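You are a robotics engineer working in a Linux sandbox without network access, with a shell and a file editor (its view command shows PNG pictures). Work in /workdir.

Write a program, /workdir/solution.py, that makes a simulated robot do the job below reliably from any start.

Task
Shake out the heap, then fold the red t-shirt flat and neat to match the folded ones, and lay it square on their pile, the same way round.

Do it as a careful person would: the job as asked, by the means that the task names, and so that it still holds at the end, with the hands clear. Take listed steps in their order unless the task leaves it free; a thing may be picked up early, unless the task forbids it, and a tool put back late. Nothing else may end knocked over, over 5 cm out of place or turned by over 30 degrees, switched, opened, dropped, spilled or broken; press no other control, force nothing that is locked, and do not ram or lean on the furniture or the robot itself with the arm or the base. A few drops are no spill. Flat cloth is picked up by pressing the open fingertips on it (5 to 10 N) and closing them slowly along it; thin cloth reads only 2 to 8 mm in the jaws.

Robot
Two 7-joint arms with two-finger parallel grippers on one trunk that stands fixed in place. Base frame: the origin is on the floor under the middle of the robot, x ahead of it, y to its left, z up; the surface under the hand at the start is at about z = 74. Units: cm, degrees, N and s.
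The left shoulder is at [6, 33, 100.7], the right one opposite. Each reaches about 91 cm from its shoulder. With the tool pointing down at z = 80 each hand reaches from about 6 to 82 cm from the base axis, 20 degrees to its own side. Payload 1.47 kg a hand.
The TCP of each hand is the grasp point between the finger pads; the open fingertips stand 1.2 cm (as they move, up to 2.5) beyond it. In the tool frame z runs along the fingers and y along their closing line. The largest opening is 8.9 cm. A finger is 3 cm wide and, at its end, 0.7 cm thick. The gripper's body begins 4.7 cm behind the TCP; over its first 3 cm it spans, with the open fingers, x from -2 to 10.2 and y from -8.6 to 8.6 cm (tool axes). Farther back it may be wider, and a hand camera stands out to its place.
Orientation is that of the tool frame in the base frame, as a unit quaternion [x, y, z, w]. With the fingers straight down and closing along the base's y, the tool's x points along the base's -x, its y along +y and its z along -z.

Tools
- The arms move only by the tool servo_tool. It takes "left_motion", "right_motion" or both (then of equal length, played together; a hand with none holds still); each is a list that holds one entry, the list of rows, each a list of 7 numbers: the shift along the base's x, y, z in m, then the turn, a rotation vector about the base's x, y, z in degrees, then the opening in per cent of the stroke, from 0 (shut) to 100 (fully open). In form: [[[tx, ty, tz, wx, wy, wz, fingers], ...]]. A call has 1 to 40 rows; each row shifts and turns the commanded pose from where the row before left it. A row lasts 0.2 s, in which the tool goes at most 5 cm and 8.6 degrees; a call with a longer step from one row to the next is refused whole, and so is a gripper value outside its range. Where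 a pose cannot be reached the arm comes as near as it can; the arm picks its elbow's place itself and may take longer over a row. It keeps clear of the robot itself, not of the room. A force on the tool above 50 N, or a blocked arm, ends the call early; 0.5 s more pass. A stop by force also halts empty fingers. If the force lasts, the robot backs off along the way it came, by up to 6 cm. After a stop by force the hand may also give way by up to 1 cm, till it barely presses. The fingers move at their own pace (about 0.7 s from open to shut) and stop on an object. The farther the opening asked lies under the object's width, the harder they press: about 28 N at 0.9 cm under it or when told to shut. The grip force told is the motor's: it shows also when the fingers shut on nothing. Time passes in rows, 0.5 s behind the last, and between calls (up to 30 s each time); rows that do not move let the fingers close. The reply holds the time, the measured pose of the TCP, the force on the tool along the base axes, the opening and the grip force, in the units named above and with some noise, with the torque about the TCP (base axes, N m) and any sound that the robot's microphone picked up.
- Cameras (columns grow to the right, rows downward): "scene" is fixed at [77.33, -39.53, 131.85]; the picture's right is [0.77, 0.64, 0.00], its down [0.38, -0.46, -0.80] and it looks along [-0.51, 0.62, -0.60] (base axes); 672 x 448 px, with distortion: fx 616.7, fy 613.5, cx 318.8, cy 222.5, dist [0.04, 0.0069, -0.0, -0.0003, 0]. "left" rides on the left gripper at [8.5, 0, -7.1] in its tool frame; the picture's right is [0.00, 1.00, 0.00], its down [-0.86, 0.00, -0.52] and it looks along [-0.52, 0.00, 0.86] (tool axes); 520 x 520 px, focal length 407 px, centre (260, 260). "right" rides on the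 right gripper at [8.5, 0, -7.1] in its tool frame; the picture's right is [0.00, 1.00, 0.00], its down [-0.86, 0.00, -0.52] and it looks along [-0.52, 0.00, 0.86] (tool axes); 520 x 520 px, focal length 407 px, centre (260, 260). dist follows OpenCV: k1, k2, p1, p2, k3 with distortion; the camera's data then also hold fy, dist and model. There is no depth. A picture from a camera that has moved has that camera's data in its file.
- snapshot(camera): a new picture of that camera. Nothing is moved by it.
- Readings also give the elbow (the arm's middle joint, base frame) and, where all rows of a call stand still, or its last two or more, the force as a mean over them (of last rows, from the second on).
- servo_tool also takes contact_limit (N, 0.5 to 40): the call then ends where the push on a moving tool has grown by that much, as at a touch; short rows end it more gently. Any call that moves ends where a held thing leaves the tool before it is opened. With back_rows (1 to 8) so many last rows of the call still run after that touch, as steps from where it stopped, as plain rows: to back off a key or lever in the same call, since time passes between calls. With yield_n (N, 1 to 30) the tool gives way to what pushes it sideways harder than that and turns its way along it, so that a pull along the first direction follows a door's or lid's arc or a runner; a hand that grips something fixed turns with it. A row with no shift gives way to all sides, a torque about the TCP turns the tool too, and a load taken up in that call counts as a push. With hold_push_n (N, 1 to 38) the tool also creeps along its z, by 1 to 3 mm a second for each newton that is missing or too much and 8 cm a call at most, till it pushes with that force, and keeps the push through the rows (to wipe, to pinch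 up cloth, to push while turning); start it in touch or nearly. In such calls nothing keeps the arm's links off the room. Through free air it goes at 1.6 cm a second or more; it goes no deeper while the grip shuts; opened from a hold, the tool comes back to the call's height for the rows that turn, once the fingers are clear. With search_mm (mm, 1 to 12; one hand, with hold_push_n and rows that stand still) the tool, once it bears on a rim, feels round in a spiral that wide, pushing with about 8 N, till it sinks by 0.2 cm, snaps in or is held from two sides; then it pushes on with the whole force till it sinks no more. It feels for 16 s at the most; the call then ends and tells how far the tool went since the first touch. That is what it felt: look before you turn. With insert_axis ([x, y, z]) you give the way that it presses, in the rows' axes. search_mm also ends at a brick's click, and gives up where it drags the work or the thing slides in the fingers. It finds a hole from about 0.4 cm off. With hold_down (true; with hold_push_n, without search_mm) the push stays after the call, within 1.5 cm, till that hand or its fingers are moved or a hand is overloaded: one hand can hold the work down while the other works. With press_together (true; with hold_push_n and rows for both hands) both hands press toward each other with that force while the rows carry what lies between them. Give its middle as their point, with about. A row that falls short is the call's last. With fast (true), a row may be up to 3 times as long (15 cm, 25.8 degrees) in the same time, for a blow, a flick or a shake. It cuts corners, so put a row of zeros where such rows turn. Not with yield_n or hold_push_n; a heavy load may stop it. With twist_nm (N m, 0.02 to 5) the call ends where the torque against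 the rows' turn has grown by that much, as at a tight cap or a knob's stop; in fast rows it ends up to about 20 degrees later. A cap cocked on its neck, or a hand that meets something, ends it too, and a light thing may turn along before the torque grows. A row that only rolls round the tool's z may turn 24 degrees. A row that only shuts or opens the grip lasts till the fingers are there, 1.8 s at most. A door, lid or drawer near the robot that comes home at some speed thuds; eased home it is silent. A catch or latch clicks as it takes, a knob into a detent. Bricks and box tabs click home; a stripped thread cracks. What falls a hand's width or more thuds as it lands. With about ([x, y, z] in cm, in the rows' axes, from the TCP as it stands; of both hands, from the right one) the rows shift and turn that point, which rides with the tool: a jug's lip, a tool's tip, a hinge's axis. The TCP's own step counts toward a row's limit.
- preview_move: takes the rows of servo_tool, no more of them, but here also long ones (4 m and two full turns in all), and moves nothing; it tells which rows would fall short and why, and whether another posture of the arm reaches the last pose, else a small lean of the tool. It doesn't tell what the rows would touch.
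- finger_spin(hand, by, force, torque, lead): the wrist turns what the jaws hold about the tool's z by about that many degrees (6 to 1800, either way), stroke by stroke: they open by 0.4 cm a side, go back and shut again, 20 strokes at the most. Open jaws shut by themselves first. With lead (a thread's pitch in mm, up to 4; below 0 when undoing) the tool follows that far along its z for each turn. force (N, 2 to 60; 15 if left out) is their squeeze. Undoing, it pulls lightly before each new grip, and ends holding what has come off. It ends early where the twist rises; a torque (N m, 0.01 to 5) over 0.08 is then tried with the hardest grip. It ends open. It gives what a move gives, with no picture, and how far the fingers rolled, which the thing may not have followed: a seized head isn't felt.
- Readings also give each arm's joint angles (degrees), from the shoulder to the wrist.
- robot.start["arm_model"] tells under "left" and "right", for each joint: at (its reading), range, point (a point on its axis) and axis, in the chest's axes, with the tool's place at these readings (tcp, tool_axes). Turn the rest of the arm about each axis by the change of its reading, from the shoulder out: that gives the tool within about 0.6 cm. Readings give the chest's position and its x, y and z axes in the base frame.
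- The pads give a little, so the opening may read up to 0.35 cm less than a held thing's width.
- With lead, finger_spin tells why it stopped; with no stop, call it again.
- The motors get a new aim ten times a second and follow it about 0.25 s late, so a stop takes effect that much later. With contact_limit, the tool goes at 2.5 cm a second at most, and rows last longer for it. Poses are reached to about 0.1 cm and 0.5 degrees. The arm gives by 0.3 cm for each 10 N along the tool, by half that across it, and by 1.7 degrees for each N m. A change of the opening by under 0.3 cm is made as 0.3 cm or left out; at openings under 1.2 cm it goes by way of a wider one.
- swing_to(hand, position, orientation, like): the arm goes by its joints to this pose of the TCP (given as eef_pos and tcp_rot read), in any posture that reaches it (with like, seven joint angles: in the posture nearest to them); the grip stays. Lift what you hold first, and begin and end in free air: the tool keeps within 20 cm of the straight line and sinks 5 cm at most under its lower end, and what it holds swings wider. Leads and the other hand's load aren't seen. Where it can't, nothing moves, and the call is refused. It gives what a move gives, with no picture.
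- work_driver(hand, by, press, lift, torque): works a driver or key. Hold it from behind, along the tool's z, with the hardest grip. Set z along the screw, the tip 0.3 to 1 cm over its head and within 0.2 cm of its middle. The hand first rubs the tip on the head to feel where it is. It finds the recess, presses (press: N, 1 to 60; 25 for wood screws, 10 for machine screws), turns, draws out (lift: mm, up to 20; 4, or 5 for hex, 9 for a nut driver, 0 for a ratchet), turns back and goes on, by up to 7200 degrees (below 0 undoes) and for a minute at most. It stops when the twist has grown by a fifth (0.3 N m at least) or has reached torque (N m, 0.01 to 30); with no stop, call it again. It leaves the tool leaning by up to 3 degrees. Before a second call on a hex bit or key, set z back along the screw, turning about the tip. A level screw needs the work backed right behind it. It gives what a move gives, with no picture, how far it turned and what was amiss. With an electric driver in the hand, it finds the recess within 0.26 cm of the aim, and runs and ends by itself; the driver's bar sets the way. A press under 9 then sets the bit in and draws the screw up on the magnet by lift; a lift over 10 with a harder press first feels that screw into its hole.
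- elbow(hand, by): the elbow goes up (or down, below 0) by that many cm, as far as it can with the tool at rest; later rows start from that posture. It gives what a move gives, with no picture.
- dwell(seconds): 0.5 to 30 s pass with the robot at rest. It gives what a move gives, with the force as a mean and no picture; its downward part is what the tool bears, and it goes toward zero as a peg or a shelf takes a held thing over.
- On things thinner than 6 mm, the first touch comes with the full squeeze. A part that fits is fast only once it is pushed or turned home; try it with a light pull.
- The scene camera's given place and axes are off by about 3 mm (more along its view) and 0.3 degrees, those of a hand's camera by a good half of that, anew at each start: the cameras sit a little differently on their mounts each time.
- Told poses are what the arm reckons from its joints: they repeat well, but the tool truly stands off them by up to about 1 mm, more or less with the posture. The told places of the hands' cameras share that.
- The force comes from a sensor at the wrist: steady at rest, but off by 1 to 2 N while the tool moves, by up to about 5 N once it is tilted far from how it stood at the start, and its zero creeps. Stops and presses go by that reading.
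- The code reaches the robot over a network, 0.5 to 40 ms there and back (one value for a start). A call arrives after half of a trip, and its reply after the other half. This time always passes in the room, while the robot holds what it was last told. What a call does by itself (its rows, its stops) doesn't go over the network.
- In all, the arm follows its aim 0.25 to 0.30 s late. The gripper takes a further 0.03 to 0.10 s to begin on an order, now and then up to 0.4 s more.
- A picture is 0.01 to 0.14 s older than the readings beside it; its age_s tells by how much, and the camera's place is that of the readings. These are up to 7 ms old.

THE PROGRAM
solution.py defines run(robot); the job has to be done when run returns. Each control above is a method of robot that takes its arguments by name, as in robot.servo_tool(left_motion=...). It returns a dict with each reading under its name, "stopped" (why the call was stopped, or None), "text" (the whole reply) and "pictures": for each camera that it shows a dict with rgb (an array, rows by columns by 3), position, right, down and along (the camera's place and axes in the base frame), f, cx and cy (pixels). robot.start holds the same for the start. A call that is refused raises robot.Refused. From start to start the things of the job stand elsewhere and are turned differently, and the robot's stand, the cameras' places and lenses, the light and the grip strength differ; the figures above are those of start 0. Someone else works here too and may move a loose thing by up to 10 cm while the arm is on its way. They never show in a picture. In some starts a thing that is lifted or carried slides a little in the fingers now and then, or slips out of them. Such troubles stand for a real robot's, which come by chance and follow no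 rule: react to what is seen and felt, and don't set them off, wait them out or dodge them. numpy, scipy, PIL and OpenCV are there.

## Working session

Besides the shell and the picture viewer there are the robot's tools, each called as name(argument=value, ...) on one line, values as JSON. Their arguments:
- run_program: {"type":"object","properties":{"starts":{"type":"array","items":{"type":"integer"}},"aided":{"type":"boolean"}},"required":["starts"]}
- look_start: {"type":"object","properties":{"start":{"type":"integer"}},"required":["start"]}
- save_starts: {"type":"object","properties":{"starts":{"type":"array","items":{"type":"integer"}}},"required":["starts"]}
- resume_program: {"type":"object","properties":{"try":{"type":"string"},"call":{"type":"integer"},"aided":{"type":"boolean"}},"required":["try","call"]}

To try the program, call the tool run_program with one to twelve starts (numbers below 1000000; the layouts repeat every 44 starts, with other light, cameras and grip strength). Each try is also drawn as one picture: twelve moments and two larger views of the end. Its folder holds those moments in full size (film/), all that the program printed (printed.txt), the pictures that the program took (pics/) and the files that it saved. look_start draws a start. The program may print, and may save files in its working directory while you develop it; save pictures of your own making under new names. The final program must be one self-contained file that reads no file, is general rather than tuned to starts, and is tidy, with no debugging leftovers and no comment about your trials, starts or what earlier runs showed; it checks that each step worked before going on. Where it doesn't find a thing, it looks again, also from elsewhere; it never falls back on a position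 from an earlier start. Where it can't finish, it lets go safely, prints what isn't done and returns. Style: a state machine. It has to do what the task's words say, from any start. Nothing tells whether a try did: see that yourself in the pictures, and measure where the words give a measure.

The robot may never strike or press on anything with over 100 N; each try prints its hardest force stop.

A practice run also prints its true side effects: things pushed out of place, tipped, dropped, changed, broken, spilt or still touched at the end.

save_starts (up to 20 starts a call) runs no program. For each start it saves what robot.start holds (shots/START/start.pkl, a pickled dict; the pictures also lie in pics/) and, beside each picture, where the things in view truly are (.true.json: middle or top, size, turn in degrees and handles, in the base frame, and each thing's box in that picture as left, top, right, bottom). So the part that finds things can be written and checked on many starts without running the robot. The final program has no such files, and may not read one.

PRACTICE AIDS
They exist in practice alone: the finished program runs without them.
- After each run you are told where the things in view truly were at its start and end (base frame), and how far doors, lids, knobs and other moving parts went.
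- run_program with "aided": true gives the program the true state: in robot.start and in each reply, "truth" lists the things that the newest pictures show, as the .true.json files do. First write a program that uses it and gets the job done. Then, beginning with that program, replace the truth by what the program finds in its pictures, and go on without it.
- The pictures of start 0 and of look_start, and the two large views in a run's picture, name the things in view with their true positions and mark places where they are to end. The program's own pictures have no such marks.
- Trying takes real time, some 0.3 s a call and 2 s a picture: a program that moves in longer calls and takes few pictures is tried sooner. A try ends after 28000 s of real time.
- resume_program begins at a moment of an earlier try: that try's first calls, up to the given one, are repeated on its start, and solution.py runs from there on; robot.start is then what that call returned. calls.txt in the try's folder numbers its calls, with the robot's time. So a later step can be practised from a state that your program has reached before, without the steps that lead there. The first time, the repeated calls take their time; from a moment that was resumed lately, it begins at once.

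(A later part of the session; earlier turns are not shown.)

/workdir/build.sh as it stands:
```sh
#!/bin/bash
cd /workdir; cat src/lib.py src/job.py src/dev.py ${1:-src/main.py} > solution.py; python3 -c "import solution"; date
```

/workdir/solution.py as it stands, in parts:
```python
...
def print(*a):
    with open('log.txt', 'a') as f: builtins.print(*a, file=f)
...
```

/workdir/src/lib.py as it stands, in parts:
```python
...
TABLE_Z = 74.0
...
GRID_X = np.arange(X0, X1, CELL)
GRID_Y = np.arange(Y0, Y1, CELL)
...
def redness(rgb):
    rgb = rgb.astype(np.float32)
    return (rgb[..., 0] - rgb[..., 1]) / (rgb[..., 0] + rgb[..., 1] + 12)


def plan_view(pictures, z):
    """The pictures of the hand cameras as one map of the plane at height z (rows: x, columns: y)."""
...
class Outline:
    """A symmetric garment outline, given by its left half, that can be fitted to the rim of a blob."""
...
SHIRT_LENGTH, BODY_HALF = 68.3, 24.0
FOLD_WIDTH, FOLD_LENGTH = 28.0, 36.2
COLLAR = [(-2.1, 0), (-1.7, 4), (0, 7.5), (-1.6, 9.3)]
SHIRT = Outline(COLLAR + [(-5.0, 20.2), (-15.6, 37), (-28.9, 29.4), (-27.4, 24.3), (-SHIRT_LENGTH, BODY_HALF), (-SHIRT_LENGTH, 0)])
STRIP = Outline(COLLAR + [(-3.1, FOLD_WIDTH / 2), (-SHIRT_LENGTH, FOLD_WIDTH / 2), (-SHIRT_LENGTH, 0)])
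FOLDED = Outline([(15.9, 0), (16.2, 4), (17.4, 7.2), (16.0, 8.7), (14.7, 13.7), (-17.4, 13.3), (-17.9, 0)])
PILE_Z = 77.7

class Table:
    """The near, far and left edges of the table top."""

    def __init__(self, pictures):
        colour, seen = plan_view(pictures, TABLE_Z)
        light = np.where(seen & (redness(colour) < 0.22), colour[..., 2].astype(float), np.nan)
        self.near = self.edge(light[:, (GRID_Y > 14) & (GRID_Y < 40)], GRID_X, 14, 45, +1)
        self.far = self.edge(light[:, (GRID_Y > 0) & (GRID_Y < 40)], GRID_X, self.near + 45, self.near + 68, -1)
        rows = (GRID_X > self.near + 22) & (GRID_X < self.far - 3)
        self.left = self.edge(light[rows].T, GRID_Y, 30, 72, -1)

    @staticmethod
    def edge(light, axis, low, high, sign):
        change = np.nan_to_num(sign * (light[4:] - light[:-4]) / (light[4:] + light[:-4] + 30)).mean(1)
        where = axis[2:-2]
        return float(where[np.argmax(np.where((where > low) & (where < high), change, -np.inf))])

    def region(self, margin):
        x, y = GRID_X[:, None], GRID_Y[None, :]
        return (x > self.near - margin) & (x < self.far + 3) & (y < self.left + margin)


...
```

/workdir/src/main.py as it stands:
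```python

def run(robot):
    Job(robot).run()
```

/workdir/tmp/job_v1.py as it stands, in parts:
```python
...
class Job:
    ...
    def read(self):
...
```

View /workdir/tmp/m.png

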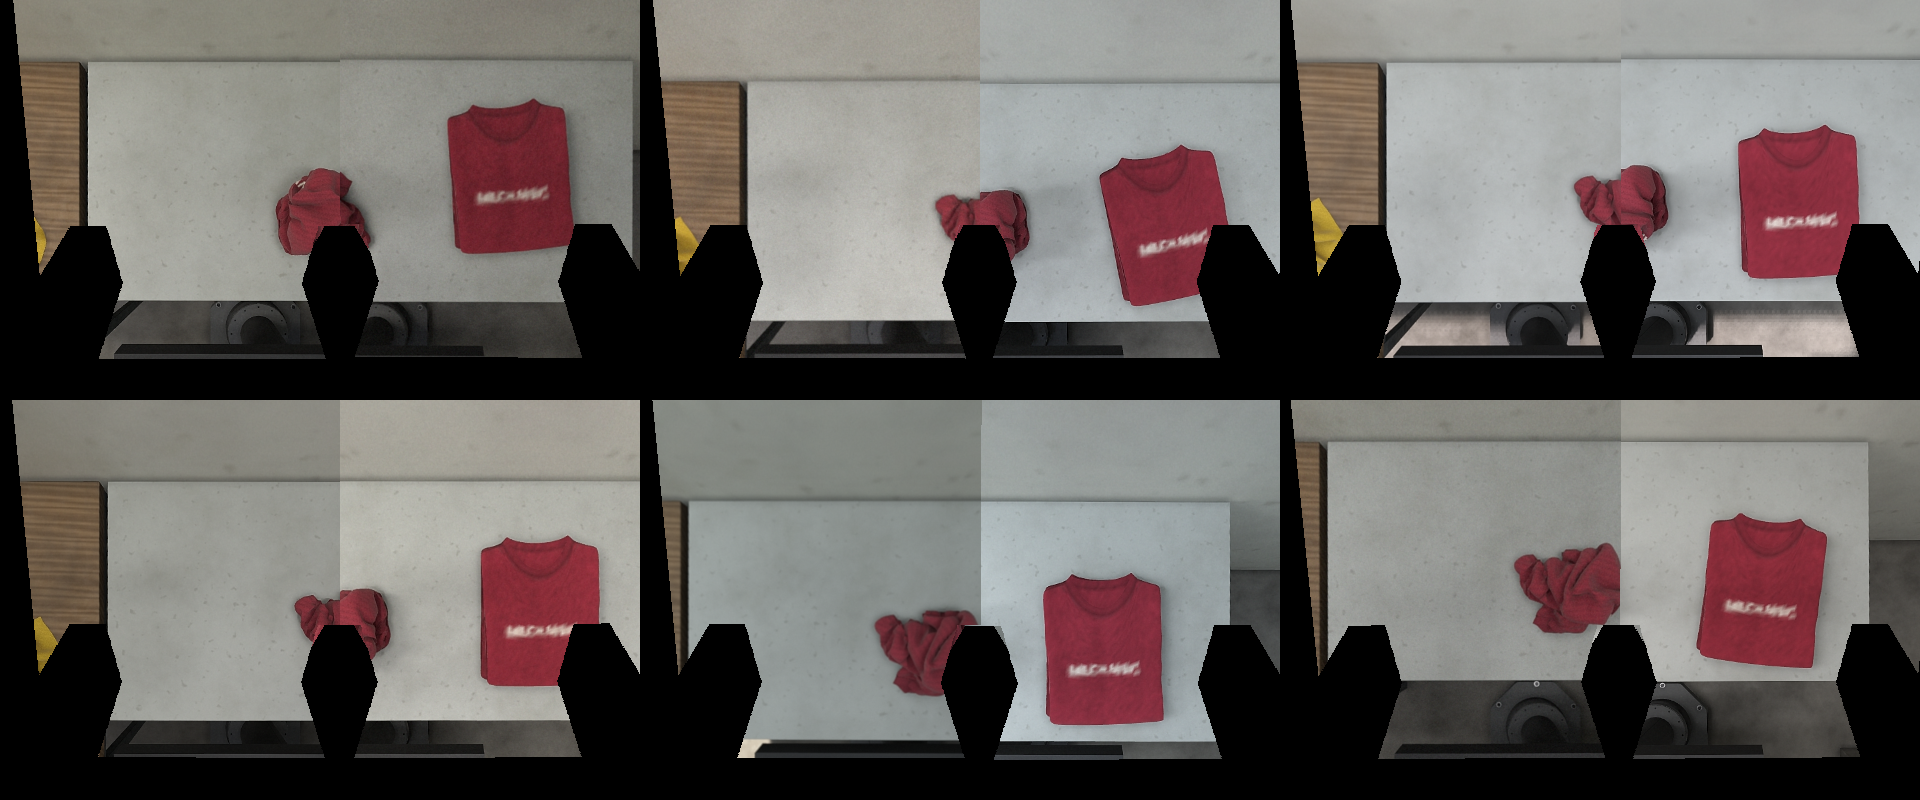

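```bash
cd /workdir && cp src/job.py tmp/job_v4.py && cp src/lib.py tmp/lib_v4.py && python3 - <<'EOF'
s=open('src/lib.py').read()
a=s.index('class Table:'); b=s.index('    def region(self, margin):')
s=s[:a]+'''class Table:
    """The near, far and left edges of the table top. A wall stands at the far one."""

    def __init__(self, pictures):
        colour, seen = plan_view(pictures, TABLE_Z)
        light = np.where(seen & (redness(colour) < 0.22), colour[..., 2].astype(float), np.nan)
        self.near = self.edge(light[:, (GRID_Y > -25) & (GRID_Y < 40)], GRID_X, 42, 12)
        self.far = self.edge(light[:, (GRID_Y > 0) & (GRID_Y < 40)], GRID_X, self.near + 54, self.near + 62)
        rows = (GRID_X > self.near + 22) & (GRID_X < self.far - 3)
        self.left = self.edge(light[rows].T, GRID_Y, 30, 72)

    @staticmethod
    def edge(light, axis, inner, outer):
        """Where the brightness first drops sharply on the way from inner to outer."""
        way = int(np.sign(outer - inner))
        drop = np.nan_to_num(way * (light[:-4] - light[4:]) / (light[4:] + light[:-4] + 30)).mean(1)
        span = np.flatnonzero((axis[2:-2] - inner) * (axis[2:-2] - outer) < 0)[::way]
        first = np.argmax(drop[span] >= 0.4 * drop[span].max())
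        return float(axis[2:-2][span[first + np.argmax(drop[span[first:first + 6]])]])

'''+s[b:]
s=s.replace("STRIP = Outline(COLLAR + [(-3.1, FOLD_WIDTH / 2), (-SHIRT_LENGTH, FOLD_WIDTH / 2), (-SHIRT_LENGTH, 0)])\n","")
open('src/lib.py','w').write(s)
EOF
./build.sh; cat > tmp/t8.py <<'EOF'
import sys; sys.path[:0]=['/workdir','/workdir/tmp']
from solution import *
import glob,builtins
for d in sorted(glob.glob('/workdir/runs/01[345]_start*')):
    P=[pickle.load(open(f'{d}/{f}.pkl','rb'))['pic'] for f in ('s003_left','s004_right')]
    t=Table(P); builtins.print(d.split('start')[1],t.near,t.far-t.near,t.left,end=' | ')
EOF
python3 tmp/t8.py; grep -n "hold_push" tmp/job_v*.py tmp/main_*.py | head; grep -rn "hold_push" runs/0{08,09,10,11}_start0/log.txt | grep -v "n=[45] " | cut -c1-160 | head
```

```text
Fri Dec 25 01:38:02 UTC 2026
0 29.5 59.75 53.0 | 1 24.75 60.0 48.25 | 2 19.75 59.5 52.75 | 9 34.5 58.75 47.75 | 11 19.5 60.0 53.0 | 12 24.75 59.75 53.0 | 14 34.75 59.75 52.75 | 15 24.25 59.75 47.75 | 16 29.25 59.5 53.25 | 17 29.25 59.75 48.0 | 18 30.0 59.0 52.75 | 19 24.25 59.5 47.75 | 21 29.5 59.25 47.75 | 22 24.75 59.75 48.0 | 4 29.75 59.75 47.75 | 6 19.5 60.0 62.75 | 25 29.5 59.5 48.0 | 27 19.0 60.25 48.0 | 28 29.5 59.25 53.0 | 30 34.75 59.5 48.0 | 31 24.75 59.25 52.75 | 32 29.75 59.25 53.0 | 36 34.75 59.5 62.75 | 37 25.0 59.25 47.75 | 39 24.5 59.25 52.75 | 41 29.5 60.0 52.75 | 43 34.75 59.25 47.75 | tmp/job_v1.py:101:        press = dict(hold_push_n=7.0, insert_axis=[0, 0, -1])
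tmp/job_v2.py:105:        press = dict(hold_push_n=7.0, insert_axis=[0, 0, -1])
tmp/job_v3.py:106:        press = dict(hold_push_n=7.0, insert_axis=[0, 0, -1])
tmp/job_v4.py:133:        press = dict(hold_push_n=7.0, insert_axis=[0, 0, -1])
tmp/main_c.py:36:    press = dict(hold_push_n=8.0, insert_axis=[0, 0, -1])
runs/011_start0/log.txt:55:#25 servo n=6 {'hold_push_n': 8.0, 'insert_axis': [0, 0, -1]} t=45.5 (+1.7, wall 2/30) 
```

```bash
cd /workdir && sed -n 1,70p tmp/main_c.py; sed -n 44,70p runs/011_start0/log.txt | cut -c1-170; grep -A3 "^#64" runs/013_start0/log.txt | cut -c1-170; sed -n '/^#63/,/^#66/p' runs/013_start9/log.txt | cut -c1-170
```

```text
def piles(job, tag):
    hands = job.hands
    hands.follow({'right': [(vec(job.table.near + 17, -42, 133), aim(0, 40), STROKE)]})
    pic = hands.picture('right')
    job.pile = job.find_pile(pic) or job.pile
    say(tag, job.pile.origin, round(job.pile.angle, 1), [(t['centre'], t['yaw'], t['tilt']) for t in hands.state.get('truth') or [] if 'folded' in t['name']])
    job.view = View([pic], job.table, None, PILE_Z)
    note(job, 'p' + tag, polys=[job.pile.world(FOLDED.corners)])

def push(job, flank, by):
    hands, pile = job.hands, job.pile
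    yaw = pile.angle + 90 * flank
    rot = aim(yaw, 0)
    a, b = pile.world((-1, 19.5 * flank)), pile.world((-1, (15.5 - by) * flank))
    z = TABLE_Z + 0.6 + tip_length(STROKE)
    hands.follow({'right': [(at(a, z + 12), rot, STROKE), (at(a, z), rot)]})
    for k in range(1, 4):
        hands.follow({'right': [(at(a + (b - a) * k / 3, z), rot)]}, step=1.5)
    snap(job, 'left')
    hands.follow({'right': [(at(b + 2 * unit(a - b), z), rot), (at(b + 2 * unit(a - b), z + 12), rot)]})

def run(robot):
    job = Job(robot)
    job.survey()
    hands = job.hands
    hands.follow({'left': [(vec(50, 12, 112), aim(-70, 65))]})
    piles(job, 'before')
    push(job, -1, 10)
    piles(job, 'pushed')
    push(job, 1, 10)
    piles(job, 'back')
    rot = aim(job.pile.angle, 0)
    p = at(job.pile.origin, PILE_Z + 0.5 + tip_length(STROKE))
    hands.follow({'right': [(p + vec(0, 0, 10), rot, STROKE), (p, rot)]})
    press = dict(hold_push_n=8.0, insert_axis=[0, 0, -1])
    hands.follow({'right': [(None, None)]}, rest=5, **press)
    hands.follow({'right': [(hands.pos('right') + vec(-3, 3, 0), aim(job.pile.angle + 10, 0))]}, step=1.0, **press)
    snap(job, 'left')
    hands.follow({'right': [(hands.pos('right') + vec(0, 0, 12), None)]})
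    piles(job, 'pressed')
==  H [[41.3, -4.5, 74.3], [51.7, -1.9, 74.2]] S [[42.6, -16.2, 75.2], [43.8, 2.2, 74.1]] N [61.6, -6.9, 74.4] open 0.12 top 88.4
#21 servo n=4  t=36.8 (+2.2, wall 1/25) 
     r [ 59.6 -34.3  87.7] F[-0.1 -0.4  0. ] w8.87 j[ 10  18 -12 109   5  53 -81]
#22 servo n=11  t=40.4 (+3.6, wall 2/26) 
     r [ 47.  -42.  133.1] F[-1.2  0.1 -2.3] w8.87 j[ -2 -29  -9 100   4  70 -12]
#23 snap right
pile [ 56.4 -52.2] -13.455657721611459 117.60331821856533
back [ 56.4 -52.2] -13.5 []
== pback H [[41.3, -4.5, 74.3], [51.7, -1.9, 74.2]] S [[42.6, -16.2, 75.2], [43.8, 2.2, 74.1]] N [61.6, -6.9, 74.4] open 0.12 top 88.4
#24 servo n=13  t=43.8 (+3.4, wall 1/28) 
     r [ 56.4 -52.3  79.3] F[-0.4 -0.5 -0.2] w8.87 j[ -9  27 -13 112   8  42 -13]
#25 servo n=6 {'hold_push_n': 8.0, 'insert_axis': [0, 0, -1]} t=45.5 (+1.7, wall 2/30) 
     r [ 56.4 -52.3  78.7] F[-2.6  0.4  7.3] w8.91 j[ -9  28 -12 112   9  41 -14]
#26 servo n=5 {'hold_push_n': 8.0, 'insert_axis': [0, 0, -1]} t=47.1 (+1.6, wall 2/32) 
     r [ 53.8 -49.5  78.7] F[ 3.4 -3.5  6.3] w8.98 j[ -8  22 -11 121   6  37 -20]
#27 snap left
==  H [[41.3, -4.5, 74.3], [51.7, -1.9, 74.2]] S [[42.6, -16.2, 75.2], [43.8, 2.2, 74.1]] N [61.6, -6.9, 74.4] open 0.12 top 88.4
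#28 servo n=3  t=48.4 (+1.3, wall 1/34) 
     r [ 53.3 -49.3  90.2] F[-0.3 -0.1 -0.1] w8.87 j[ -7  10 -12 116   3  54 -17]
#29 servo n=10  t=50.9 (+2.5, wall 1/35) 
     r [ 47.  -41.9 132.9] F[-0.5  0.4 -1.8] w8.87 j[ -4 -29  -8 100   5  69 -13]
#30 snap right
pile [ 54.6 -50.5] -9.916576425565438 117.29570598556165
pressed [ 54.6 -50.5] -9.9 []
== ppressed H [[41.3, -4.5, 74.3], [51.7, -1.9, 74.2]] S [[42.6, -16.2, 75.2], [43.8, 2.2, 74.1]] N [61.6, -6.9, 74.4] open 0.12 top 88.4
#64 servo n=13  t=135.8 (+3.1, wall 4/806) 
     r [ 52.6 -47.7  77.3] F[-3.5 -9.1 19.6] w9.01 j[ -46   23   23  128   21   30 -103] e[ 18 -43 126]
#65 servo n=7  t=138.6 (+2.8, wall 2/809) 
     r [ 50.4 -48.3  98.6] F[-0.5  0.  -0.6] w8.87 j[-50  -7  22 124  26  58 -78] e[  9 -33 130]
#63 snap right
pile [ 60.8 -50.8] 1.4368326941878422 116.50701919268636
== pile H [[66.4, 41.7, 74.1], [62.5, 3.0, 74.2]] S [[59.1, -2.2, 74.1], [62.4, 48.7, 73.8]] N [71.6, 25.1, 74.2] open 0.48 top 79.0
#64 servo n=15  t=136.4 (+4.1, wall 2/805) 
     r [ 60.7 -69.3  92.1] F[-0.1  0.1 -0.6] w8.88 j[ -47   66   31   26  -11  101 -118] e[ 27 -52 109]
     TEXT right hand out of reach, approached as far as the arm can: row 12 (row 12: the arm is stretched; short by 2.6 cm and 5.0 degrees)
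#65 servo n=31  t=143.2 (+6.8, wall 9/814) 
     r [ 51.  -42.6  77.4] F[  0.1 -13.2  22. ] w8.96 j[-62  22  44 137  10  21 -87] e[ 16 -44 126]
#66 servo n=7  t=145.3 (+2.1, wall 2/816) 
```

```bash
cd /workdir && grep -E "^(before|pushed|back)" runs/011_start0/log.txt; sed -n '/^#8 /,/^#11 /p' runs/011_start0/log.txt | cut -c1-150
```

```text
before [ 56.3 -51.5] -16.5 []
pushed [ 58.7 -41.8] -14.1 []
back [ 56.4 -52.2] -13.5 []
#8 servo n=17  t=16.0 (+4.9, wall 2/9) 
     r [ 49.8 -69.8  75.8] F[-0.1 -0.2 -0.1] w8.87 j[-30  36 -10 104   9  40  60]
#9 servo n=4  t=17.3 (+1.3, wall 1/10) 
     r [ 51.  -65.4  75.9] F[-0.9 -1.9  1.3] w8.87 j[-26  34 -10 108   9  40  65]
#10 servo n=4  t=18.7 (+1.4, wall 2/12) 
     r [ 52.5 -60.9  75.7] F[-0.5 -2.1  0.9] w8.87 j[-22  32 -10 111   9  38  70]
#11 servo n=4  t=20.8 (+2.1, wall 2/14) 
```

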